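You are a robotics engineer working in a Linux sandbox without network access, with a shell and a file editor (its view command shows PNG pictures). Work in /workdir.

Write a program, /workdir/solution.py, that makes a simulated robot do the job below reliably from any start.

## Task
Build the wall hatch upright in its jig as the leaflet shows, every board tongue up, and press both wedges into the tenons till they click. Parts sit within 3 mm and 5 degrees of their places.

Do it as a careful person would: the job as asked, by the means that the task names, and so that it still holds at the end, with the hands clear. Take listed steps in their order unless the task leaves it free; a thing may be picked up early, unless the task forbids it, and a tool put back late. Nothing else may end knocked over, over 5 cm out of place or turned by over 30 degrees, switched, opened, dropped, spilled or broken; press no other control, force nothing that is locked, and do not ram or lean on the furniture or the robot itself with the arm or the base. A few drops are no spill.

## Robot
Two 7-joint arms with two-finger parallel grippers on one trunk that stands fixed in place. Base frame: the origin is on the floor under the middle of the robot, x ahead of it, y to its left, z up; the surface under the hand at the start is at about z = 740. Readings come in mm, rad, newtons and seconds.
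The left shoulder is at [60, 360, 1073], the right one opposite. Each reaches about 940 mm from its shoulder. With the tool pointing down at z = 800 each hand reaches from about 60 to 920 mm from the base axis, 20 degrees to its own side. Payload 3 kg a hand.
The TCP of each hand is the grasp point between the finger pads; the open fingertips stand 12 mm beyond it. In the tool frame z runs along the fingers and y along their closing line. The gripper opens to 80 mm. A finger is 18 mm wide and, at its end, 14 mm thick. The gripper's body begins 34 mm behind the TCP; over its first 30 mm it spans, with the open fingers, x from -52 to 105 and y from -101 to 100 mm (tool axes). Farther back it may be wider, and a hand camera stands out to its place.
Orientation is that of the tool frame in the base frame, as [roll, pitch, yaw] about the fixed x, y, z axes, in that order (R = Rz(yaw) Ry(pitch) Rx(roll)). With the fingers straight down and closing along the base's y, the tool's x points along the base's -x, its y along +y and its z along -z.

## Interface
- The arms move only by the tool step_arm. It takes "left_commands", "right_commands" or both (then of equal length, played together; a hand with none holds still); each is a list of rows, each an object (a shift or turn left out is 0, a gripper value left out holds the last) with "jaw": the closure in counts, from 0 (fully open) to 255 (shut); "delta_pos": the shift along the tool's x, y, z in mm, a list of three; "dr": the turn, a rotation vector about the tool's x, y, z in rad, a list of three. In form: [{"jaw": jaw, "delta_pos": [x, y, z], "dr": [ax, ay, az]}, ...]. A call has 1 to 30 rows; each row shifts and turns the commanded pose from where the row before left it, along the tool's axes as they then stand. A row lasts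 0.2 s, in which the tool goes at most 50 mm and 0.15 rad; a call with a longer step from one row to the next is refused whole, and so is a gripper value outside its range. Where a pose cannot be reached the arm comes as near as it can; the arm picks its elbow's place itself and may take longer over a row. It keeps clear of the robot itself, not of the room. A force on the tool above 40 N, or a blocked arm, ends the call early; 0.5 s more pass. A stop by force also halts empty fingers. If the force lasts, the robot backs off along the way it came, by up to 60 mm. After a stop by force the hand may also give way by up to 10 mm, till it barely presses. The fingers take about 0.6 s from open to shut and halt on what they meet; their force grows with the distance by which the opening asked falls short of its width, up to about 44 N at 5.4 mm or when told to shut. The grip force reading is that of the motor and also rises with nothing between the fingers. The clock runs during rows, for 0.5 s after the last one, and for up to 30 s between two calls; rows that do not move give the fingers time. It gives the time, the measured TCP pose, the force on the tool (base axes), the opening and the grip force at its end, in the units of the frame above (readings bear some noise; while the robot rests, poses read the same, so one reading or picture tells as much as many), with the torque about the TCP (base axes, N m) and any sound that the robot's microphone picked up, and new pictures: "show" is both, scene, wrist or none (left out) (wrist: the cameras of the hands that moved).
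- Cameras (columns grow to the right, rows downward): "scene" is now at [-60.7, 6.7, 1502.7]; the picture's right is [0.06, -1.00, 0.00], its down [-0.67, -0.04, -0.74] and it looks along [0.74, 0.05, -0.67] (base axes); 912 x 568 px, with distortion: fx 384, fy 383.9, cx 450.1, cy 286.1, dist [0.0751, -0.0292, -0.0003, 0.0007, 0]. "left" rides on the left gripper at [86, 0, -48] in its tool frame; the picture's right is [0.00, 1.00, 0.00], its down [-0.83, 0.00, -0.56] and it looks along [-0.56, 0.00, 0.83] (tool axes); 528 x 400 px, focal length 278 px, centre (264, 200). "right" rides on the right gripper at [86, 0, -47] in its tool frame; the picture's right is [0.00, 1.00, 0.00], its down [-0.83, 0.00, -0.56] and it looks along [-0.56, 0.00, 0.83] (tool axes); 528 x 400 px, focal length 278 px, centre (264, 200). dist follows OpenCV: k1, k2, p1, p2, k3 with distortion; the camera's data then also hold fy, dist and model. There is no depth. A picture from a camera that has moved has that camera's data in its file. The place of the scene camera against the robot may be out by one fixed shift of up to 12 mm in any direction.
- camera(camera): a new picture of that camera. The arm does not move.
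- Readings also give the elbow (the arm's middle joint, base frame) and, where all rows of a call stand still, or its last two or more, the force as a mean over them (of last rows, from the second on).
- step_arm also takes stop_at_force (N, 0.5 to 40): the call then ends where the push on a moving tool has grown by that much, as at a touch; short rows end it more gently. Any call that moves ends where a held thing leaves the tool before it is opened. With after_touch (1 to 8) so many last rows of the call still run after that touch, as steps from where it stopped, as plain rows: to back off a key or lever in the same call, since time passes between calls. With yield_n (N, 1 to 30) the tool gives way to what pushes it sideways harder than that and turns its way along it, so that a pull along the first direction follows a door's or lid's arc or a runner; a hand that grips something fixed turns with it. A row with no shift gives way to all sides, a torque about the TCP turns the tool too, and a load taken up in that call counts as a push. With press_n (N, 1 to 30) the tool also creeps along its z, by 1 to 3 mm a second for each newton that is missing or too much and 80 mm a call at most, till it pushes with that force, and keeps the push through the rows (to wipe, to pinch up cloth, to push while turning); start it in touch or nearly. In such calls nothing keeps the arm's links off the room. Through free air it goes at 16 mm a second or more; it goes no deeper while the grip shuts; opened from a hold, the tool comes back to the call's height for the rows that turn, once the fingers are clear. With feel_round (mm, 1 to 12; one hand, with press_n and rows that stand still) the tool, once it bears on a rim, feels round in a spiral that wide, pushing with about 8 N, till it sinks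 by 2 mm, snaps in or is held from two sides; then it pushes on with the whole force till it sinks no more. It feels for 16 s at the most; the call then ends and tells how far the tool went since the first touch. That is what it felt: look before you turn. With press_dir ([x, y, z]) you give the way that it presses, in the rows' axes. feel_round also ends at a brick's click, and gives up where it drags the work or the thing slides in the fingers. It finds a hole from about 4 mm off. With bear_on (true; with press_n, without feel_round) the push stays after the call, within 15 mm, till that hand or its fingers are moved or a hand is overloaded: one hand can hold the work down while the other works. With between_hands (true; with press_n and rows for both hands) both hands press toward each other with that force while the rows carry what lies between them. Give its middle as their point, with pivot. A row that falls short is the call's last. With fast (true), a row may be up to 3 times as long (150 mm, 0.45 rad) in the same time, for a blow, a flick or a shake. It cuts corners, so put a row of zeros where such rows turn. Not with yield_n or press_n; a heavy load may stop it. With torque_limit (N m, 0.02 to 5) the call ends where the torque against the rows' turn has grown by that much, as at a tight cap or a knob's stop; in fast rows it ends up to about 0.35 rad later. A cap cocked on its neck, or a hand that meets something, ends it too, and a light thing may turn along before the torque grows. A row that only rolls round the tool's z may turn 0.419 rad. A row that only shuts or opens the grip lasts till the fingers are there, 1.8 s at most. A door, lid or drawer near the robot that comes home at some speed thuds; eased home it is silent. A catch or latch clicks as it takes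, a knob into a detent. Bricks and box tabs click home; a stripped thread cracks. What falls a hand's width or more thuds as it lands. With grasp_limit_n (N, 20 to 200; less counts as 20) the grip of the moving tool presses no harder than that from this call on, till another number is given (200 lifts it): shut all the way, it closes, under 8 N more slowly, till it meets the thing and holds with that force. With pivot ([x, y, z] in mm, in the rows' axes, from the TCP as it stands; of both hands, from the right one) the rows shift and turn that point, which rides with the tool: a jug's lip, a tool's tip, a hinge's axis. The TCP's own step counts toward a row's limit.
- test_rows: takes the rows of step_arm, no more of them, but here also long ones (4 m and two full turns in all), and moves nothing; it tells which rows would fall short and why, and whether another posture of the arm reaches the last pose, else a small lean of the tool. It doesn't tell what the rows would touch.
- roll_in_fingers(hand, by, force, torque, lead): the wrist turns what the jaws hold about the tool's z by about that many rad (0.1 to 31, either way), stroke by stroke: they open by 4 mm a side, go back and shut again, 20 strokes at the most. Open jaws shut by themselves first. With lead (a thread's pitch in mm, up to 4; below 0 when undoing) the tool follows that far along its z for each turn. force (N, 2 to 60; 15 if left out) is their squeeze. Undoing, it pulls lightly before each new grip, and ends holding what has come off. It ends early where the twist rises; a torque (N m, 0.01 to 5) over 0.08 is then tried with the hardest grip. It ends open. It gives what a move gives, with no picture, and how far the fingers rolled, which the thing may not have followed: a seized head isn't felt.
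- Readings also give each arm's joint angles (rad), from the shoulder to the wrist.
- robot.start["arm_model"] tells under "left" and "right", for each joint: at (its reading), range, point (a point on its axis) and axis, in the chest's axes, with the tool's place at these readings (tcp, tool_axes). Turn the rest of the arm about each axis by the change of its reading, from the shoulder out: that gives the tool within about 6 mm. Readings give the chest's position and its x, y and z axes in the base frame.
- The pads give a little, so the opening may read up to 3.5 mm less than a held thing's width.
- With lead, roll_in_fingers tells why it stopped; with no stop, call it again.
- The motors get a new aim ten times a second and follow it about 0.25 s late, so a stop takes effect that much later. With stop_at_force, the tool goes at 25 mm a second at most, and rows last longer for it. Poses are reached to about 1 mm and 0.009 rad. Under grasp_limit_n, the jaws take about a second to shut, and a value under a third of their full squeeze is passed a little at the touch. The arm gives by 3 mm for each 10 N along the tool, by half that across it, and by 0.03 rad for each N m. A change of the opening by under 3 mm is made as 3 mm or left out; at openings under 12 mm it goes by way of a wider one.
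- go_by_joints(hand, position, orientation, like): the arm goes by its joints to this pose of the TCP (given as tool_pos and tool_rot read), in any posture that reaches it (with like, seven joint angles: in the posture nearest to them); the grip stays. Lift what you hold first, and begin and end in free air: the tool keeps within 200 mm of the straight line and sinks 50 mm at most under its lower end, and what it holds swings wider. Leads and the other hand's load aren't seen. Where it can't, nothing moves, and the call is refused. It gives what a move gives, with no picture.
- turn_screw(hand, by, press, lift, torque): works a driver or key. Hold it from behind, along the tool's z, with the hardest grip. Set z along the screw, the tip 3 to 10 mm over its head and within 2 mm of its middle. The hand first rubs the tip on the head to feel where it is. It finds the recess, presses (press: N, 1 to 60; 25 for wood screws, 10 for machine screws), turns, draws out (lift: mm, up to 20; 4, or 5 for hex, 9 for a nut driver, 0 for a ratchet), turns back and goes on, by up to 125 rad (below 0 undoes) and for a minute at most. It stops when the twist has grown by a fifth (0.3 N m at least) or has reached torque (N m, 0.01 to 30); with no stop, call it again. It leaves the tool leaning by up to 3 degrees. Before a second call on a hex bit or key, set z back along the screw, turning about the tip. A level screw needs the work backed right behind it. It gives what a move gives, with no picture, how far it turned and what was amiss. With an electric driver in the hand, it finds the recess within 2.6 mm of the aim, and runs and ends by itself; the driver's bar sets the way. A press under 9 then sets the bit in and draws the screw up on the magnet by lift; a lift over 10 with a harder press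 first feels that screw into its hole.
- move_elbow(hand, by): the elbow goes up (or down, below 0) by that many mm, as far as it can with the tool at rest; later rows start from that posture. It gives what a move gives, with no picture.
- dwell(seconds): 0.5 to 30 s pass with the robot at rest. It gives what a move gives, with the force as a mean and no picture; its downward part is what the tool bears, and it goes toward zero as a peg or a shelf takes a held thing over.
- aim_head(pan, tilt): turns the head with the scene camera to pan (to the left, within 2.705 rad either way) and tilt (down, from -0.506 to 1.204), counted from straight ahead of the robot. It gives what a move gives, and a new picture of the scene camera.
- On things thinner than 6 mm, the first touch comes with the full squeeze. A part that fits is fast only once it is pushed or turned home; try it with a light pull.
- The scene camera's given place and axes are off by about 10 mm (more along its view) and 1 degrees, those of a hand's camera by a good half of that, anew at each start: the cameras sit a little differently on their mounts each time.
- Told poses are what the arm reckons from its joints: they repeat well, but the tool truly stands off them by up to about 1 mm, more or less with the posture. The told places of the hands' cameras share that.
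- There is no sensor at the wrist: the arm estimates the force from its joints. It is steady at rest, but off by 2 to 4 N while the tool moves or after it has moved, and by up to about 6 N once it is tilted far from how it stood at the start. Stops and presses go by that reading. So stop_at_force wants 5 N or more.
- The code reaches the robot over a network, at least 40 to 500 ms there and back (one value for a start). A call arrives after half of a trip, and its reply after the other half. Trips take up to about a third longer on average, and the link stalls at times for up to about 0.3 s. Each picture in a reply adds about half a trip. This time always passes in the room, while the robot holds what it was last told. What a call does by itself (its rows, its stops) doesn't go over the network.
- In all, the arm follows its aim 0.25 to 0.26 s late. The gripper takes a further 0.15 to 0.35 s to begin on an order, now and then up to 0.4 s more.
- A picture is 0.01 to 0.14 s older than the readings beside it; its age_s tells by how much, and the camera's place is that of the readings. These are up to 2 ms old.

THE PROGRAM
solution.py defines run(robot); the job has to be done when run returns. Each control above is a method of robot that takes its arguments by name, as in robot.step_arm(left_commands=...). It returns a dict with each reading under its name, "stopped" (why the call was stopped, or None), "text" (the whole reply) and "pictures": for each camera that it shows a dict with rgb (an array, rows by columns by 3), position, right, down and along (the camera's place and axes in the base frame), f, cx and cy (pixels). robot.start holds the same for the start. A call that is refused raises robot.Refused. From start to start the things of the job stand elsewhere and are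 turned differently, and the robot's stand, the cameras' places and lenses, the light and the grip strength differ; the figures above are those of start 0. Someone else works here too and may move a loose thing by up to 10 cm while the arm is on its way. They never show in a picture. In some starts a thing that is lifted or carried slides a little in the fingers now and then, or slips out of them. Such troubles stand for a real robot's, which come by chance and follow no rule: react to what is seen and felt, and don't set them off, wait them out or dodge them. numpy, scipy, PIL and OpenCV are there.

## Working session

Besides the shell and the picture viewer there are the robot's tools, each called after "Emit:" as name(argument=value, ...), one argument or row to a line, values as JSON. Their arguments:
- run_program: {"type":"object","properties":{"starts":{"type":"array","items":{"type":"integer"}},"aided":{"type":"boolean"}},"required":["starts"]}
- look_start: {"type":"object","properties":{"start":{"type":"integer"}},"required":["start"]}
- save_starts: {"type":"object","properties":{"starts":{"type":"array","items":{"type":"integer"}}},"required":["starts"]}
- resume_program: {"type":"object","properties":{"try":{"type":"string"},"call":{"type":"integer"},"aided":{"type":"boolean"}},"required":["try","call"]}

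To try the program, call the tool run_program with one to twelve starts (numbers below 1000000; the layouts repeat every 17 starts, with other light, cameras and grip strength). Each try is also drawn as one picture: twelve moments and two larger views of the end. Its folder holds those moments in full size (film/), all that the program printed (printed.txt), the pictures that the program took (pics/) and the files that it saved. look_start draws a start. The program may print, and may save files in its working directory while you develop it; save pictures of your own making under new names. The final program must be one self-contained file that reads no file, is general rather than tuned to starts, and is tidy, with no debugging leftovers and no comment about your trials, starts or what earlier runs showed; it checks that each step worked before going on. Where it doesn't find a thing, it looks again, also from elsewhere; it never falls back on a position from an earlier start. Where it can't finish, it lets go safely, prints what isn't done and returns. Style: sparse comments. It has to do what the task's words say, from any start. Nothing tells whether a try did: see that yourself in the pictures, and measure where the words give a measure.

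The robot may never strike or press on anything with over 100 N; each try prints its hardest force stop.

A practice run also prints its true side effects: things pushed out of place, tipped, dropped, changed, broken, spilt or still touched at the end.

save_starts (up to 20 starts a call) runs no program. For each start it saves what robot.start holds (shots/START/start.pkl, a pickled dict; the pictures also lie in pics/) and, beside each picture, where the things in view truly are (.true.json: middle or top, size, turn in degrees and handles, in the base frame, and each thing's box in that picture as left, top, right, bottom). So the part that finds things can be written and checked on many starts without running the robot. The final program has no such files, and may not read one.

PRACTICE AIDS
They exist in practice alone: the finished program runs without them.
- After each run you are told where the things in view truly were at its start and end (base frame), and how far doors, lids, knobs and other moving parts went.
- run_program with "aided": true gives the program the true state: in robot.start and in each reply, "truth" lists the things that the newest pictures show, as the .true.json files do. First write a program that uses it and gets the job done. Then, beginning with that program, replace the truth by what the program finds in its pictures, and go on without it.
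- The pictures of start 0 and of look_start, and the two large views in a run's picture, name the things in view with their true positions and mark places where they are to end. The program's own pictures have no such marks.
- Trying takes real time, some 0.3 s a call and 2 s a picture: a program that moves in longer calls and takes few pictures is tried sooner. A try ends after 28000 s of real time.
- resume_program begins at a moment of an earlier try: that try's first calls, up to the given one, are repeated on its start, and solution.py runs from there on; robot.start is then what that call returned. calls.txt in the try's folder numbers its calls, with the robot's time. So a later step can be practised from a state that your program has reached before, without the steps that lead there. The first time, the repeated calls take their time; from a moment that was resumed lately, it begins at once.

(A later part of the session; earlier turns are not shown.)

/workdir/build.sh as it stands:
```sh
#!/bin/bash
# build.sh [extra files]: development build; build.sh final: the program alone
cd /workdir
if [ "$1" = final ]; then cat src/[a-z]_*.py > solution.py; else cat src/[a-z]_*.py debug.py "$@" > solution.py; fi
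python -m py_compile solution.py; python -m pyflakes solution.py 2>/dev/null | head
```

Emit:
run_program(
  starts=[105,114,102,103,107,109,111,112],
  aided=true,
)

```text
start 105: the program ran to its end; ended at 1880 s after 824 calls; force stops 0; side effects: none; picture: runs/030_start105/film.png
truly, at the start (base frame, mm): tongued rail middle [734.0, 212.0, 760.0], turned -4.0 degrees; grooved rail middle [752.0, 451.0, 757.0], turned -10.0 degrees; grooved stile middle [771.0, 276.0, 753.0], turned -90.0 degrees; grooved stile middle [766.0, 363.0, 753.0], turned -92.0 degrees; pale hatch board middle [645.0, -305.0, 769.0], turned -90.0 degrees; pale hatch board middle [695.0, -305.0, 769.0], turned -90.0 degrees; pale hatch board middle [795.0, -305.0, 769.0], turned -90.0 degrees; pale hatch board middle [845.0, -305.0, 769.0], turned -90.0 degrees; slotted hatch board middle [745.0, -305.0, 769.0], turned -90.0 degrees; pale hatch board middle [895.0, -305.0, 769.0], turned -90.0 degrees; tenon wedge middle [660.0, 25.0, 765.0], turned -90.0 degrees; tenon wedge middle [660.0, -25.0, 765.0], turned -90.0 degrees
truly, at the end (base frame, mm): tongued rail middle [785.0, 0.0, 772.0], turned -90.0 degrees; grooved rail middle [785.0, 0.0, 1020.0], turned -90.0 degrees; grooved stile middle [785.0, 112.0, 897.0], turned -90.0 degrees; grooved stile middle [785.0, -112.0, 897.0], turned 90.0 degrees; pale hatch board middle [785.0, 1.0, 843.0], turned 90.0 degrees; pale hatch board middle [785.0, 0.0, 807.0], turned 90.0 degrees; pale hatch board middle [785.0, -1.0, 879.0], turned 90.0 degrees; pale hatch board middle [785.0, 0.0, 915.0], turned -90.0 degrees; slotted hatch board middle [785.0, 0.0, 951.0], turned 90.0 degrees; pale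 hatch board middle [785.0, 0.0, 987.0], turned -90.0 degrees; tenon wedge middle [785.0, 116.0, 1036.0], turned -90.0 degrees; tenon wedge middle [785.0, -116.0, 1036.0], turned -90.0 degrees
The hatch is built and both wedges have clicked.
calls 818 clock 1879.5 cpu 343 163:BLIND right stile; 163:confirm:lost stile; 241:BLIND board 1; 241:confirm:lost pale board; 298:DROP board 2; 298:lower:lost pale board; 405:BLIND board 4; 405:confirm:lost pale board; 465:DROP board 5; 465:lower:lost slotted board; 577:BLIND top rail; 577:confirm:lost grooved rail; 681:BLIND right wedge; 681:confirm:lost wedge

start 114: the program ran to its end; ended at 1537 s after 785 calls; force stops 0; side effects: none; picture: runs/030_start114/film.png
truly, at the start (base frame, mm): tongued rail middle [810.0, 206.0, 760.0], turned 3.0 degrees; grooved rail middle [747.0, 406.0, 757.0], turned 2.0 degrees; grooved stile middle [756.0, 269.0, 753.0], turned -93.0 degrees; grooved stile middle [765.0, 334.0, 753.0], turned -89.0 degrees; pale hatch board middle [645.0, -305.0, 769.0], turned -90.0 degrees; pale hatch board middle [695.0, -305.0, 769.0], turned -90.0 degrees; pale hatch board middle [795.0, -305.0, 769.0], turned -90.0 degrees; pale hatch board middle [845.0, -305.0, 769.0], turned -90.0 degrees; slotted hatch board middle [745.0, -305.0, 769.0], turned -90.0 degrees; pale hatch board middle [895.0, -305.0, 769.0], turned -90.0 degrees; tenon wedge middle [660.0, 25.0, 765.0], turned -90.0 degrees; tenon wedge middle [660.0, -25.0, 765.0], turned -90.0 degrees
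truly, at the end (base frame, mm): tongued rail middle [785.0, -1.0, 772.0], turned -90.0 degrees; grooved rail middle [785.0, -1.0, 1020.0], turned -90.0 degrees; grooved stile middle [785.0, -113.0, 896.0], turned 90.0 degrees; grooved stile middle [785.0, 111.0, 896.0], turned -90.0 degrees; pale hatch board middle [785.0, -1.0, 843.0], turned 90.0 degrees; pale hatch board middle [785.0, -1.0, 807.0], turned 90.0 degrees; pale hatch board middle [785.0, -2.0, 879.0], turned 90.0 degrees; pale hatch board middle [785.0, -1.0, 915.0], turned -90.0 degrees; slotted hatch board middle [785.0, -2.0, 951.0], turned 90.0 degrees; pale hatch board middle [785.0, -1.0, 987.0], turned -90.0 degrees; tenon wedge middle [785.0, 115.0, 1036.0], turned -90.0 degrees; tenon wedge middle [785.0, -117.0, 1036.0], turned -90.0 degrees
The hatch is built and both wedges have clicked.
calls 782 clock 1536.7 cpu 326 158:BLIND right stile; 158:confirm:lost stile; 210:BLIND board 1; 210:confirm:lost pale board; 368:BLIND board 4; 368:confirm:lost pale board; 476:DROP board 6; 490:not made out pale board; 495:insert:lost pale board; 573:grasp:lost grooved rail; 654:BLIND left wedge; 654:confirm:lost wedge

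start 102: the program ran to its end; ended at 1065 s after 579 calls; force stops 0; side effects: none; picture: runs/030_start102/film.png
truly, at the start (base frame, mm): tongued rail middle [807.0, 203.0, 760.0], turned -5.0 degrees; grooved rail middle [801.0, 440.0, 757.0], turned 8.0 degrees; grooved stile middle [786.0, 277.0, 753.0], turned -89.0 degrees; grooved stile middle [835.0, 350.0, 753.0], turned -91.0 degrees; pale hatch board middle [645.0, -305.0, 769.0], turned -90.0 degrees; pale hatch board middle [695.0, -305.0, 769.0], turned -90.0 degrees; pale hatch board middle [795.0, -305.0, 769.0], turned -90.0 degrees; pale hatch board middle [845.0, -305.0, 769.0], turned -90.0 degrees; slotted hatch board middle [745.0, -305.0, 769.0], turned -90.0 degrees; pale hatch board middle [895.0, -305.0, 769.0], turned -90.0 degrees; tenon wedge middle [660.0, 25.0, 765.0], turned -90.0 degrees; tenon wedge middle [660.0, -25.0, 765.0], turned -90.0 degrees
truly, at the end (base frame, mm): tongued rail middle [785.0, 0.0, 772.0], turned -90.0 degrees; grooved rail middle [785.0, 0.0, 1020.0], turned -90.0 degrees; grooved stile middle [785.0, 112.0, 896.0], turned -90.0 degrees; grooved stile middle [785.0, -112.0, 896.0], turned 90.0 degrees; pale hatch board middle [785.0, 0.0, 843.0], turned 90.0 degrees; pale hatch board middle [785.0, 1.0, 807.0], turned 90.0 degrees; pale hatch board middle [785.0, 0.0, 879.0], turned 90.0 degrees; pale hatch board middle [785.0, 0.0, 915.0], turned -90.0 degrees; slotted hatch board middle [785.0, 0.0, 951.0], turned 90.0 degrees; pale hatch board middle [785.0, 0.0, 987.0], turned -90.0 degrees; tenon wedge middle [785.0, 116.0, 1036.0], turned -90.0 degrees; tenon wedge middle [785.0, -116.0, 1036.0], turned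 -91.0 degrees
The hatch is built and both wedges have clicked.
calls 578 clock 1065.0 cpu 219 64:grasp:lost tongued rail; 349:BLIND board 4; 349:confirm:lost pale board

start 103: the program ran to its end; ended at 1168 s after 652 calls; force stops 0; side effects: none; picture: runs/030_start103/film.png
truly, at the start (base frame, mm): tongued rail middle [824.0, 213.0, 760.0], turned -3.0 degrees; grooved rail middle [827.0, 440.0, 757.0], turned -16.0 degrees; grooved stile middle [751.0, 277.0, 753.0], turned -90.0 degrees; grooved stile middle [781.0, 338.0, 753.0], turned -86.0 degrees; pale hatch board middle [645.0, -305.0, 769.0], turned -90.0 degrees; pale hatch board middle [695.0, -305.0, 769.0], turned -90.0 degrees; pale hatch board middle [795.0, -305.0, 769.0], turned -90.0 degrees; pale hatch board middle [845.0, -305.0, 769.0], turned -90.0 degrees; slotted hatch board middle [745.0, -305.0, 769.0], turned -90.0 degrees; pale hatch board middle [895.0, -305.0, 769.0], turned -90.0 degrees; tenon wedge middle [660.0, 25.0, 765.0], turned -90.0 degrees; tenon wedge middle [660.0, -25.0, 765.0], turned -90.0 degrees
truly, at the end (base frame, mm): tongued rail middle [785.0, 0.0, 772.0], turned -90.0 degrees; grooved rail middle [785.0, 0.0, 1020.0], turned -90.0 degrees; grooved stile middle [785.0, -113.0, 896.0], turned 90.0 degrees; grooved stile middle [785.0, 112.0, 896.0], turned -90.0 degrees; pale hatch board middle [785.0, -1.0, 843.0], turned 90.0 degrees; pale hatch board middle [785.0, 0.0, 807.0], turned 90.0 degrees; pale hatch board middle [785.0, -1.0, 879.0], turned 90.0 degrees; pale hatch board middle [785.0, 0.0, 915.0], turned -90.0 degrees; slotted hatch board middle [785.0, -1.0, 951.0], turned 90.0 degrees; pale hatch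 board middle [785.0, 0.0, 987.0], turned -90.0 degrees; tenon wedge middle [785.0, 116.0, 1036.0], turned -90.0 degrees; tenon wedge middle [785.0, -117.0, 1036.0], turned -90.0 degrees
The hatch is built and both wedges have clicked.
calls 646 clock 1168.3 cpu 288 105:BLIND bottom rail; 105:confirm:lost tongued rail; 199:BLIND right stile; 199:confirm:lost stile; 253:DROP board 1; 253:lower:lost pale board; 395:DROP board 4; 395:lower:lost pale board; 458:DROP board 5; 458:lower:lost slotted board

start 107: the program ran to its end; ended at 1112 s after 608 calls; force stops 0; side effects: none; picture: runs/030_start107/film.png
truly, at the start (base frame, mm): tongued rail middle [794.0, 198.0, 760.0], turned 2.0 degrees; grooved rail middle [735.0, 427.0, 757.0], turned 13.0 degrees; grooved stile middle [780.0, 264.0, 753.0], turned -92.0 degrees; grooved stile middle [781.0, 324.0, 753.0], turned -91.0 degrees; pale hatch board middle [645.0, -305.0, 769.0], turned -90.0 degrees; pale hatch board middle [695.0, -305.0, 769.0], turned -90.0 degrees; pale hatch board middle [795.0, -305.0, 769.0], turned -90.0 degrees; pale hatch board middle [845.0, -305.0, 769.0], turned -90.0 degrees; slotted hatch board middle [745.0, -305.0, 769.0], turned -90.0 degrees; pale hatch board middle [895.0, -305.0, 769.0], turned -90.0 degrees; tenon wedge middle [660.0, 25.0, 765.0], turned -90.0 degrees; tenon wedge middle [660.0, -25.0, 765.0], turned -90.0 degrees
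truly, at the end (base frame, mm): tongued rail middle [785.0, 0.0, 772.0], turned -90.0 degrees; grooved rail middle [785.0, 0.0, 1020.0], turned -90.0 degrees; grooved stile middle [785.0, 112.0, 896.0], turned -90.0 degrees; grooved stile middle [785.0, -112.0, 896.0], turned 90.0 degrees; pale hatch board middle [785.0, 0.0, 843.0], turned 90.0 degrees; pale hatch board middle [785.0, -1.0, 807.0], turned 90.0 degrees; pale hatch board middle [785.0, -1.0, 879.0], turned 90.0 degrees; pale hatch board middle [785.0, 0.0, 915.0], turned -90.0 degrees; slotted hatch board middle [785.0, 0.0, 951.0], turned 90.0 degrees; pale hatch board middle [785.0, -1.0, 987.0], turned -90.0 degrees; tenon wedge middle [785.0, 116.0, 1036.0], turned -90.0 degrees; tenon wedge middle [785.0, -116.0, 1036.0], turned -91.0 degrees
The hatch is built and both wedges have clicked.
calls 606 clock 1112.0 cpu 264 191:DROP board 1; 191:lower:lost pale board; 357:BLIND board 4; 357:confirm:lost pale board; 417:BLIND board 5; 417:confirm:lost slotted board; 478:BLIND board 6; 478:confirm:lost pale board

start 109: the program ran to its end; ended at 1520 s after 777 calls; force stops 0; side effects: none; picture: runs/030_start109/film.png
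truly, at the start (base frame, mm): tongued rail middle [742.0, 194.0, 760.0], turned 1.0 degrees; grooved rail middle [736.0, 414.0, 757.0], turned 8.0 degrees; grooved stile middle [822.0, 261.0, 753.0], turned -95.0 degrees; grooved stile middle [761.0, 345.0, 753.0], turned -89.0 degrees; pale hatch board middle [645.0, -305.0, 769.0], turned -90.0 degrees; pale hatch board middle [695.0, -305.0, 769.0], turned -90.0 degrees; pale hatch board middle [795.0, -305.0, 769.0], turned -90.0 degrees; pale hatch board middle [845.0, -305.0, 769.0], turned -90.0 degrees; slotted hatch board middle [745.0, -305.0, 769.0], turned -90.0 degrees; pale hatch board middle [895.0, -305.0, 769.0], turned -90.0 degrees; tenon wedge middle [660.0, 25.0, 765.0], turned -90.0 degrees; tenon wedge middle [660.0, -25.0, 765.0], turned -90.0 degrees
truly, at the end (base frame, mm): tongued rail middle [785.0, 0.0, 772.0], turned -90.0 degrees; grooved rail middle [785.0, 0.0, 1020.0], turned -90.0 degrees; grooved stile middle [785.0, -112.0, 896.0], turned 90.0 degrees; grooved stile middle [785.0, 112.0, 896.0], turned -89.0 degrees; pale hatch board middle [785.0, 0.0, 843.0], turned 90.0 degrees; pale hatch board middle [785.0, 0.0, 807.0], turned 90.0 degrees; pale hatch board middle [785.0, 0.0, 879.0], turned 90.0 degrees; pale hatch board middle [786.0, 0.0, 915.0], turned -90.0 degrees; slotted hatch board middle [786.0, 1.0, 951.0], turned 90.0 degrees; pale hatch board middle [786.0, 1.0, 987.0], turned -90.0 degrees; tenon wedge middle [785.0, 116.0, 1036.0], turned -89.0 degrees; tenon wedge middle [785.0, -116.0, 1036.0], turned -90.0 degrees
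The hatch is built and both wedges have clicked.
calls 768 clock 1519.4 cpu 336 170:BLIND right stile; 170:confirm:lost stile; 230:DROP board 1; 230:lower:lost pale board; 291:DROP board 2; 291:lower:lost pale board; 359:BLIND board 3; 359:confirm:lost pale board; 414:DROP board 4; 414:lower:lost pale board; 484:DROP board 5; 484:lower:lost slotted board; 585:feel grooved rail; 623:BLIND right wedge; 623:confirm:lost wedge

start 111: the program ran to its end; ended at 1627 s after 836 calls; force stops 0; side effects: none; picture: runs/030_start111/film.png
truly, at the start (base frame, mm): tongued rail middle [788.0, 226.0, 760.0], turned -1.0 degrees; grooved rail middle [778.0, 432.0, 757.0], turned 11.0 degrees; grooved stile middle [787.0, 281.0, 753.0], turned -92.0 degrees; grooved stile middle [757.0, 337.0, 753.0], turned -89.0 degrees; pale hatch board middle [645.0, -305.0, 769.0], turned -90.0 degrees; pale hatch board middle [695.0, -305.0, 769.0], turned -90.0 degrees; pale hatch board middle [795.0, -305.0, 769.0], turned -90.0 degrees; pale hatch board middle [845.0, -305.0, 769.0], turned -90.0 degrees; slotted hatch board middle [745.0, -305.0, 769.0], turned -90.0 degrees; pale hatch board middle [895.0, -305.0, 769.0], turned -90.0 degrees; tenon wedge middle [660.0, 25.0, 765.0], turned -90.0 degrees; tenon wedge middle [660.0, -25.0, 765.0], turned -90.0 degrees
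truly, at the end (base frame, mm): tongued rail middle [785.0, -1.0, 772.0], turned -90.0 degrees; grooved rail middle [785.0, -1.0, 1020.0], turned -90.0 degrees; grooved stile middle [785.0, 111.0, 896.0], turned -90.0 degrees; grooved stile middle [785.0, -113.0, 896.0], turned 90.0 degrees; pale hatch board middle [785.0, -1.0, 807.0], turned 90.0 degrees; pale hatch board middle [785.0, -2.0, 879.0], turned 90.0 degrees; pale hatch board middle [785.0, -2.0, 843.0], turned 90.0 degrees; pale hatch board middle [785.0, -1.0, 915.0], turned -90.0 degrees; slotted hatch board middle [785.0, -1.0, 951.0], turned 90.0 degrees; pale hatch board middle [785.0, -1.0, 987.0], turned -90.0 degrees; tenon wedge middle [785.0, 115.0, 1036.0], turned -91.0 degrees; tenon wedge middle [785.0, -117.0, 1036.0], turned -90.0 degrees
The hatch is built and both wedges have clicked.
calls 832 clock 1627.2 cpu 339 66:grasp:lost tongued rail; 97:feel tongued rail; 133:BLIND left stile; 133:confirm:lost stile; 370:DROP board 3; 370:lower:lost pale board; 440:BLIND board 4; 440:confirm:lost pale board; 508:DROP board 5; 508:lower:lost slotted board; 570:BLIND board 6; 570:confirm:lost pale board; 611:insert:lost grooved rail; 714:BLIND left wedge; 714:confirm:lost wedge

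start 112: the program ran to its end; ended at 1895 s after 901 calls; force stops 0; side effects: none; picture: runs/030_start112/film.png
truly, at the start (base frame, mm): tongued rail middle [734.0, 207.0, 760.0], turned 4.0 degrees; grooved rail middle [780.0, 441.0, 757.0], turned -17.0 degrees; grooved stile middle [733.0, 277.0, 753.0], turned -87.0 degrees; grooved stile middle [738.0, 346.0, 753.0], turned -90.0 degrees; pale hatch board middle [645.0, -305.0, 769.0], turned -90.0 degrees; pale hatch board middle [695.0, -305.0, 769.0], turned -90.0 degrees; pale hatch board middle [795.0, -305.0, 769.0], turned -90.0 degrees; pale hatch board middle [845.0, -305.0, 769.0], turned -90.0 degrees; slotted hatch board middle [745.0, -305.0, 769.0], turned -90.0 degrees; pale hatch board middle [895.0, -305.0, 769.0], turned -90.0 degrees; tenon wedge middle [660.0, 25.0, 765.0], turned -90.0 degrees; tenon wedge middle [660.0, -25.0, 765.0], turned -90.0 degrees
truly, at the end (base frame, mm): tongued rail middle [785.0, 0.0, 772.0], turned -90.0 degrees; grooved rail middle [785.0, 0.0, 1020.0], turned -90.0 degrees; grooved stile middle [785.0, -112.0, 896.0], turned 90.0 degrees; grooved stile middle [785.0, 112.0, 896.0], turned -90.0 degrees; pale hatch board middle [785.0, 1.0, 843.0], turned 90.0 degrees; pale hatch board middle [785.0, 0.0, 807.0], turned 90.0 degrees; pale hatch board middle [785.0, 0.0, 879.0], turned 90.0 degrees; pale hatch board middle [785.0, 1.0, 915.0], turned -90.0 degrees; slotted hatch board middle [785.0, 1.0, 951.0], turned 90.0 degrees; pale hatch board middle [785.0, 0.0, 987.0], turned -90.0 degrees; tenon wedge middle [785.0, 116.0, 1036.0], turned -90.0 degrees; tenon wedge middle [785.0, -116.0, 1036.0], turned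 -90.0 degrees
The hatch is built and both wedges have clicked.
calls 893 clock 1894.8 cpu 380 116:BLIND left stile; 116:confirm:lost stile; 269:DROP board 1; 269:lower:lost pale board; 328:DROP board 2; 328:lower:lost pale board; 444:BLIND board 4; 444:confirm:lost pale board; 510:DROP board 5; 510:lower:lost slotted board; 572:DROP board 6; 598:hand_over:lost pale board; 623:drag; 659:grasp:lost pale board; 710:hand_over:lost pale board
```

```bash
cd /workdir && ./build.sh final && rm -rf src_final && cp -r src src_final && wc solution.py && awk 'length>120' solution.py | wc -l && grep -n -i "truth\|pickle\|open(\|debug\|print(" solution.py; grep -c "^ *#" solution.py; grep -n "^ *#" solution.py; sed -n 1,40p solution.py; md5sum solution.py
```

```text
  2030  12405 102704 solution.py
0
2027:        print(f'Stopped, {reason}. Not done: {", ".join(undone)}.')
2029:        print('The hatch is built and both wedges have clicked.')
9
36:# ---------------------------------------------------------------- geometry
127:# ---------------------------------------------------------------- shapes
135:# Log ratios red / green and green / blue, less those of the bench top, with their tolerances.
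342:# ---------------------------------------------------------------- arms
541:# ---------------------------------------------------------------- fitting shapes to pictures
783:# ---------------------------------------------------------------- finding things
1035:# ---------------------------------------------------------------- planning
1473:# ---------------------------------------------------------------- looking
1752:# ---------------------------------------------------------------- the job
"""Builds the wall hatch in its jig: rail, stiles, boards, top rail, wedges.

Poses are 4 x 4 matrices in mm. A box is the matrix that maps the cube [-1, 1]^3 onto it.
"""
import collections
import contextlib
import functools
import itertools

import cv2
import numpy as np
from numpy.linalg import inv, norm
from scipy.spatial.transform import Rotation

RANDOM = np.random.default_rng(0)
X, Y, Z = np.eye(3)
CORNERS = np.array(list(itertools.product((-1, 1), repeat=3)))


class Trouble(Exception):
    """A step did not work out."""


class Unfinishable(Exception):
    """There is no use in trying on."""


class Lost(Trouble):
    """A part is not where it was thought to be."""

    def __init__(self, thing):
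        super().__init__(f'lost track of a {thing.kind.name}')
        self.thing = thing


# ---------------------------------------------------------------- geometry

def frame(position=(0, 0, 0), axes=np.eye(3)):
    T = np.eye(4)
    T[:3, :3], T[:3, 3] = axes, position
b10b1ab724329e161da4bab41bc5cf93  solution.py
```

View /workdir/runs/030_start105/film.png

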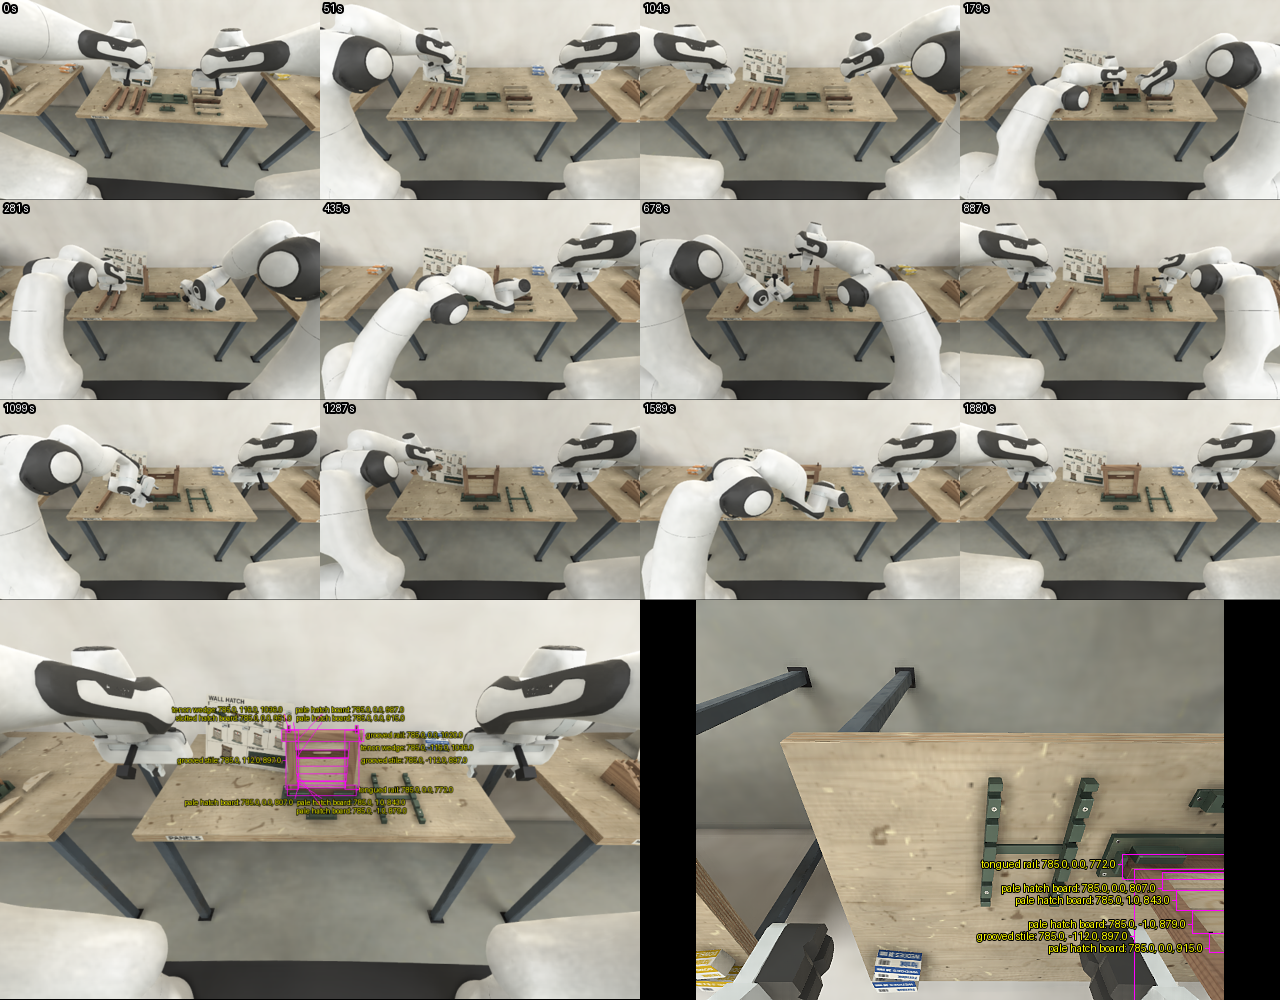

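Emit:
run_program(
  starts=[6001,6002,6003,6004,6005,6006,6007,6008],
)

```text
start 6001: the program ran to its end; ended at 1093 s after 554 calls; force stops 0; side effects: none; picture: runs/031_start6001/film.png
truly, at the start (base frame, mm): tongued rail middle [807.0, 203.0, 760.0], turned -5.0 degrees; grooved rail middle [801.0, 440.0, 757.0], turned 8.0 degrees; grooved stile middle [786.0, 277.0, 753.0], turned -89.0 degrees; grooved stile middle [835.0, 350.0, 753.0], turned -91.0 degrees; pale hatch board middle [645.0, -305.0, 769.0], turned -90.0 degrees; pale hatch board middle [695.0, -305.0, 769.0], turned -90.0 degrees; pale hatch board middle [795.0, -305.0, 769.0], turned -90.0 degrees; pale hatch board middle [845.0, -305.0, 769.0], turned -90.0 degrees; slotted hatch board middle [745.0, -305.0, 769.0], turned -90.0 degrees; pale hatch board middle [895.0, -305.0, 769.0], turned -90.0 degrees; tenon wedge middle [660.0, 25.0, 765.0], turned -90.0 degrees; tenon wedge middle [660.0, -25.0, 765.0], turned -90.0 degrees
truly, at the end (base frame, mm): tongued rail middle [785.0, -1.0, 772.0], turned -90.0 degrees; grooved rail middle [785.0, -1.0, 1020.0], turned -90.0 degrees; grooved stile middle [785.0, 111.0, 896.0], turned -90.0 degrees; grooved stile middle [785.0, -113.0, 896.0], turned 90.0 degrees; pale hatch board middle [785.0, -1.0, 843.0], turned 90.0 degrees; pale hatch board middle [785.0, -1.0, 807.0], turned 90.0 degrees; pale hatch board middle [786.0, -1.0, 879.0], turned 90.0 degrees; pale hatch board middle [785.0, -1.0, 915.0], turned -90.0 degrees; slotted hatch board middle [785.0, -1.0, 951.0], turned 90.0 degrees; pale hatch board middle [786.0, -1.0, 987.0], turned -90.0 degrees; tenon wedge middle [785.0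, 115.0, 1036.0], turned -91.0 degrees; tenon wedge middle [785.0, -117.0, 1036.0], turned -89.0 degrees
The hatch is built and both wedges have clicked.

start 6002: the program ran to its end; ended at 972 s after 524 calls; force stops 0; side effects: none; picture: runs/031_start6002/film.png
truly, at the start (base frame, mm): tongued rail middle [824.0, 213.0, 760.0], turned -3.0 degrees; grooved rail middle [827.0, 440.0, 757.0], turned -16.0 degrees; grooved stile middle [752.0, 277.0, 753.0], turned -90.0 degrees; grooved stile middle [781.0, 338.0, 753.0], turned -86.0 degrees; pale hatch board middle [645.0, -305.0, 769.0], turned -90.0 degrees; pale hatch board middle [695.0, -305.0, 769.0], turned -90.0 degrees; pale hatch board middle [795.0, -305.0, 769.0], turned -90.0 degrees; pale hatch board middle [845.0, -305.0, 769.0], turned -90.0 degrees; slotted hatch board middle [745.0, -305.0, 769.0], turned -90.0 degrees; pale hatch board middle [895.0, -305.0, 769.0], turned -90.0 degrees; tenon wedge middle [660.0, 25.0, 765.0], turned -90.0 degrees; tenon wedge middle [660.0, -25.0, 765.0], turned -90.0 degrees
truly, at the end (base frame, mm): tongued rail middle [785.0, 0.0, 772.0], turned -90.0 degrees; grooved rail middle [785.0, -1.0, 1020.0], turned -90.0 degrees; grooved stile middle [785.0, 112.0, 897.0], turned -90.0 degrees; grooved stile middle [785.0, -112.0, 897.0], turned 90.0 degrees; pale hatch board middle [785.0, 0.0, 843.0], turned 90.0 degrees; pale hatch board middle [785.0, -1.0, 807.0], turned 90.0 degrees; pale hatch board middle [785.0, 0.0, 879.0], turned 90.0 degrees; pale hatch board middle [785.0, 0.0, 915.0], turned -90.0 degrees; slotted hatch board middle [785.0, 0.0, 951.0], turned 90.0 degrees; pale hatch board middle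 [785.0, 0.0, 987.0], turned -90.0 degrees; tenon wedge middle [785.0, 115.0, 1036.0], turned -90.0 degrees; tenon wedge middle [785.0, -116.0, 1036.0], turned -90.0 degrees
The hatch is built and both wedges have clicked.

start 6003: the program ran to its end; ended at 1175 s after 530 calls; force stops 0; side effects: none; picture: runs/031_start6003/film.png
truly, at the start (base frame, mm): tongued rail middle [792.0, 208.0, 760.0], turned -3.0 degrees; grooved rail middle [812.0, 453.0, 757.0], turned 14.0 degrees; grooved stile middle [785.0, 274.0, 753.0], turned -90.0 degrees; grooved stile middle [832.0, 360.0, 753.0], turned -85.0 degrees; pale hatch board middle [645.0, -305.0, 769.0], turned -90.0 degrees; pale hatch board middle [695.0, -305.0, 769.0], turned -90.0 degrees; pale hatch board middle [795.0, -305.0, 769.0], turned -90.0 degrees; pale hatch board middle [845.0, -305.0, 769.0], turned -90.0 degrees; slotted hatch board middle [745.0, -305.0, 769.0], turned -90.0 degrees; pale hatch board middle [895.0, -305.0, 769.0], turned -90.0 degrees; tenon wedge middle [660.0, 25.0, 765.0], turned -90.0 degrees; tenon wedge middle [660.0, -25.0, 765.0], turned -90.0 degrees
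truly, at the end (base frame, mm): tongued rail middle [785.0, 0.0, 772.0], turned -90.0 degrees; grooved rail middle [785.0, 0.0, 1020.0], turned -90.0 degrees; grooved stile middle [785.0, 112.0, 897.0], turned -90.0 degrees; grooved stile middle [785.0, -112.0, 897.0], turned 90.0 degrees; pale hatch board middle [785.0, 0.0, 843.0], turned 90.0 degrees; pale hatch board middle [785.0, 0.0, 807.0], turned 90.0 degrees; pale hatch board middle [785.0, 0.0, 879.0], turned 90.0 degrees; pale hatch board middle [785.0, 0.0, 915.0], turned -90.0 degrees; slotted hatch board middle [785.0, 0.0, 951.0], turned 90.0 degrees; pale hatch board middle [786.0, 0.0, 987.0], turned -90.0 degrees; tenon wedge middle [785.0, 116.0, 1036.0], turned -90.0 degrees; tenon wedge middle [785.0, -116.0, 1036.0], turned -90.0 degrees
The hatch is built and both wedges have clicked.

start 6004: the program ran to its end; ended at 1039 s after 561 calls; force stops 0; side effects: none; picture: runs/031_start6004/film.png
truly, at the start (base frame, mm): tongued rail middle [734.0, 212.0, 760.0], turned -4.0 degrees; grooved rail middle [752.0, 451.0, 757.0], turned -10.0 degrees; grooved stile middle [771.0, 276.0, 753.0], turned -90.0 degrees; grooved stile middle [766.0, 363.0, 753.0], turned -92.0 degrees; pale hatch board middle [645.0, -305.0, 769.0], turned -90.0 degrees; pale hatch board middle [695.0, -305.0, 769.0], turned -90.0 degrees; pale hatch board middle [795.0, -305.0, 769.0], turned -90.0 degrees; pale hatch board middle [845.0, -305.0, 769.0], turned -90.0 degrees; slotted hatch board middle [745.0, -305.0, 769.0], turned -90.0 degrees; pale hatch board middle [895.0, -305.0, 769.0], turned -90.0 degrees; tenon wedge middle [660.0, 25.0, 765.0], turned -90.0 degrees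; tenon wedge middle [660.0, -25.0, 765.0], turned -90.0 degrees
truly, at the end (base frame, mm): tongued rail middle [785.0, 0.0, 772.0], turned -90.0 degrees; grooved rail middle [785.0, 0.0, 1020.0], turned -90.0 degrees; grooved stile middle [785.0, -112.0, 896.0], turned 90.0 degrees; grooved stile middle [785.0, 112.0, 896.0], turned -90.0 degrees; pale hatch board middle [785.0, 0.0, 843.0], turned 90.0 degrees; pale hatch board middle [785.0, 0.0, 807.0], turned 90.0 degrees; pale hatch board middle [785.0, -1.0, 879.0], turned 90.0 degrees; pale hatch board middle [785.0, 0.0, 915.0], turned -90.0 degrees; slotted hatch board middle [785.0, 1.0, 951.0], turned 90.0 degrees; pale hatch board middle [785.0, 0.0, 987.0], turned -90.0 degrees; tenon wedge middle [785.0, 116.0, 1036.0], turned -90.0 degrees; tenon wedge middle [785.0, -116.0, 1036.0], turned -89.0 degrees
The hatch is built and both wedges have clicked.

start 6005: the program ran to its end; ended at 1053 s after 568 calls; force stops 0; side effects: none; picture: runs/031_start6005/film.png
truly, at the start (base frame, mm): tongued rail middle [738.0, 192.0, 760.0], turned 14.0 degrees; grooved rail middle [758.0, 421.0, 757.0], turned 9.0 degrees; grooved stile middle [748.0, 279.0, 753.0], turned -87.0 degrees; grooved stile middle [778.0, 352.0, 753.0], turned -90.0 degrees; pale hatch board middle [645.0, -305.0, 769.0], turned -90.0 degrees; pale hatch board middle [695.0, -305.0, 769.0], turned -90.0 degrees; pale hatch board middle [795.0, -305.0, 769.0], turned -90.0 degrees; pale hatch board middle [845.0, -305.0, 769.0], turned -90.0 degrees; slotted hatch board middle [745.0, -305.0, 769.0], turned -90.0 degrees; pale hatch board middle [895.0, -305.0, 769.0], turned -90.0 degrees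; tenon wedge middle [660.0, 25.0, 765.0], turned -90.0 degrees; tenon wedge middle [660.0, -25.0, 765.0], turned -90.0 degrees
truly, at the end (base frame, mm): tongued rail middle [785.0, 0.0, 772.0], turned -90.0 degrees; grooved rail middle [785.0, 0.0, 1020.0], turned -90.0 degrees; grooved stile middle [785.0, 112.0, 896.0], turned -90.0 degrees; grooved stile middle [785.0, -111.0, 896.0], turned 90.0 degrees; pale hatch board middle [785.0, 0.0, 843.0], turned 90.0 degrees; pale hatch board middle [785.0, 0.0, 807.0], turned 90.0 degrees; pale hatch board middle [786.0, 0.0, 879.0], turned 90.0 degrees; pale hatch board middle [785.0, 0.0, 915.0], turned -90.0 degrees; slotted hatch board middle [785.0, 0.0, 951.0], turned 90.0 degrees; pale hatch board middle [785.0, 0.0, 987.0], turned -90.0 degrees; tenon wedge middle [785.0, 116.0, 1036.0], turned -90.0 degrees; tenon wedge middle [785.0, -115.0, 1036.0], turned -90.0 degrees
The hatch is built and both wedges have clicked.

start 6006: the program ran to its end; ended at 1167 s after 559 calls; force stops 0; side effects: none; picture: runs/031_start6006/film.png
truly, at the start (base frame, mm): tongued rail middle [794.0, 198.0, 760.0], turned 2.0 degrees; grooved rail middle [735.0, 428.0, 757.0], turned 13.0 degrees; grooved stile middle [780.0, 265.0, 753.0], turned -92.0 degrees; grooved stile middle [780.0, 324.0, 753.0], turned -91.0 degrees; pale hatch board middle [645.0, -305.0, 769.0], turned -90.0 degrees; pale hatch board middle [695.0, -305.0, 769.0], turned -90.0 degrees; pale hatch board middle [795.0, -305.0, 769.0], turned -90.0 degrees; pale hatch board middle [845.0, -305.0, 769.0], turned -90.0 degrees; slotted hatch board middle [745.0, -305.0, 769.0], turned -90.0 degrees; pale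 hatch board middle [895.0, -305.0, 769.0], turned -90.0 degrees; tenon wedge middle [660.0, 25.0, 765.0], turned -90.0 degrees; tenon wedge middle [660.0, -25.0, 765.0], turned -90.0 degrees
truly, at the end (base frame, mm): tongued rail middle [785.0, 0.0, 772.0], turned -90.0 degrees; grooved rail middle [785.0, 1.0, 1020.0], turned -90.0 degrees; grooved stile middle [785.0, 113.0, 896.0], turned -90.0 degrees; grooved stile middle [785.0, -111.0, 896.0], turned 89.0 degrees; pale hatch board middle [785.0, 0.0, 843.0], turned 90.0 degrees; pale hatch board middle [785.0, 0.0, 807.0], turned 90.0 degrees; pale hatch board middle [786.0, 1.0, 879.0], turned 90.0 degrees; pale hatch board middle [786.0, 1.0, 915.0], turned -90.0 degrees; slotted hatch board middle [786.0, 1.0, 951.0], turned 90.0 degrees; pale hatch board middle [786.0, 0.0, 987.0], turned -90.0 degrees; tenon wedge middle [785.0, 117.0, 1036.0], turned -90.0 degrees; tenon wedge middle [785.0, -115.0, 1036.0], turned -90.0 degrees
The hatch is built and both wedges have clicked.

start 6007: the program ran to its end; ended at 1071 s after 581 calls; force stops 0; side effects: none; picture: runs/031_start6007/film.png
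truly, at the start (base frame, mm): tongued rail middle [787.0, 224.0, 760.0], turned -1.0 degrees; grooved rail middle [788.0, 427.0, 757.0], turned 8.0 degrees; grooved stile middle [778.0, 281.0, 753.0], turned -92.0 degrees; grooved stile middle [791.0, 354.0, 753.0], turned -87.0 degrees; pale hatch board middle [645.0, -305.0, 769.0], turned -90.0 degrees; pale hatch board middle [695.0, -305.0, 769.0], turned -90.0 degrees; pale hatch board middle [795.0, -305.0, 769.0], turned -90.0 degrees; pale hatch board middle [845.0, -305.0, 769.0], turned -90.0 degrees; slotted hatch board middle [745.0, -305.0, 769.0], turned -90.0 degrees; pale hatch board middle [895.0, -305.0, 769.0], turned -90.0 degrees; tenon wedge middle [660.0, 25.0, 765.0], turned -90.0 degrees; tenon wedge middle [660.0, -25.0, 765.0], turned -90.0 degrees
truly, at the end (base frame, mm): tongued rail middle [785.0, -1.0, 772.0], turned -90.0 degrees; grooved rail middle [785.0, -1.0, 1020.0], turned -90.0 degrees; grooved stile middle [785.0, 111.0, 897.0], turned -90.0 degrees; grooved stile middle [785.0, -113.0, 897.0], turned 90.0 degrees; pale hatch board middle [785.0, 0.0, 843.0], turned 90.0 degrees; pale hatch board middle [785.0, -2.0, 807.0], turned 90.0 degrees; pale hatch board middle [785.0, -1.0, 879.0], turned 90.0 degrees; pale hatch board middle [786.0, -1.0, 915.0], turned -90.0 degrees; slotted hatch board middle [785.0, -1.0, 951.0], turned 90.0 degrees; pale hatch board middle [785.0, -1.0, 987.0], turned -90.0 degrees; tenon wedge middle [785.0, -117.0, 1036.0], turned -90.0 degrees; tenon wedge middle [785.0, 115.0, 1036.0], turned 90.0 degrees
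The hatch is built and both wedges have clicked.

start 6008: the program ran to its end; ended at 1068 s after 557 calls; force stops 0; side effects: none; picture: runs/031_start6008/film.png
truly, at the start (base frame, mm): tongued rail middle [742.0, 194.0, 760.0], turned 1.0 degrees; grooved rail middle [736.0, 414.0, 757.0], turned 8.0 degrees; grooved stile middle [822.0, 261.0, 753.0], turned -95.0 degrees; grooved stile middle [761.0, 345.0, 753.0], turned -89.0 degrees; pale hatch board middle [645.0, -305.0, 769.0], turned -90.0 degrees; pale hatch board middle [695.0, -305.0, 769.0], turned -90.0 degrees; pale hatch board middle [795.0, -305.0, 769.0], turned -90.0 degrees; pale hatch board middle [845.0, -305.0, 769.0], turned -90.0 degrees; slotted hatch board middle [745.0, -305.0, 769.0], turned -90.0 degrees; pale hatch board middle [895.0, -305.0, 769.0], turned -90.0 degrees; tenon wedge middle [660.0, 25.0, 765.0], turned -90.0 degrees; tenon wedge middle [660.0, -25.0, 765.0], turned -90.0 degrees
truly, at the end (base frame, mm): tongued rail middle [785.0, 0.0, 772.0], turned -90.0 degrees; grooved rail middle [785.0, 0.0, 1020.0], turned -90.0 degrees; grooved stile middle [785.0, -112.0, 897.0], turned 90.0 degrees; grooved stile middle [786.0, 112.0, 897.0], turned -90.0 degrees; pale hatch board middle [785.0, -1.0, 843.0], turned 90.0 degrees; pale hatch board middle [785.0, 0.0, 807.0], turned 90.0 degrees; pale hatch board middle [785.0, 0.0, 879.0], turned 90.0 degrees; pale hatch board middle [786.0, 0.0, 915.0], turned -90.0 degrees; slotted hatch board middle [785.0, 0.0, 951.0], turned 90.0 degrees; pale hatch board middle [785.0, 0.0, 987.0], turned -90.0 degrees; tenon wedge middle [786.0, 116.0, 1036.0], turned -90.0 degrees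; tenon wedge middle [785.0, -116.0, 1036.0], turned -90.0 degrees
The hatch is built and both wedges have clicked.
```

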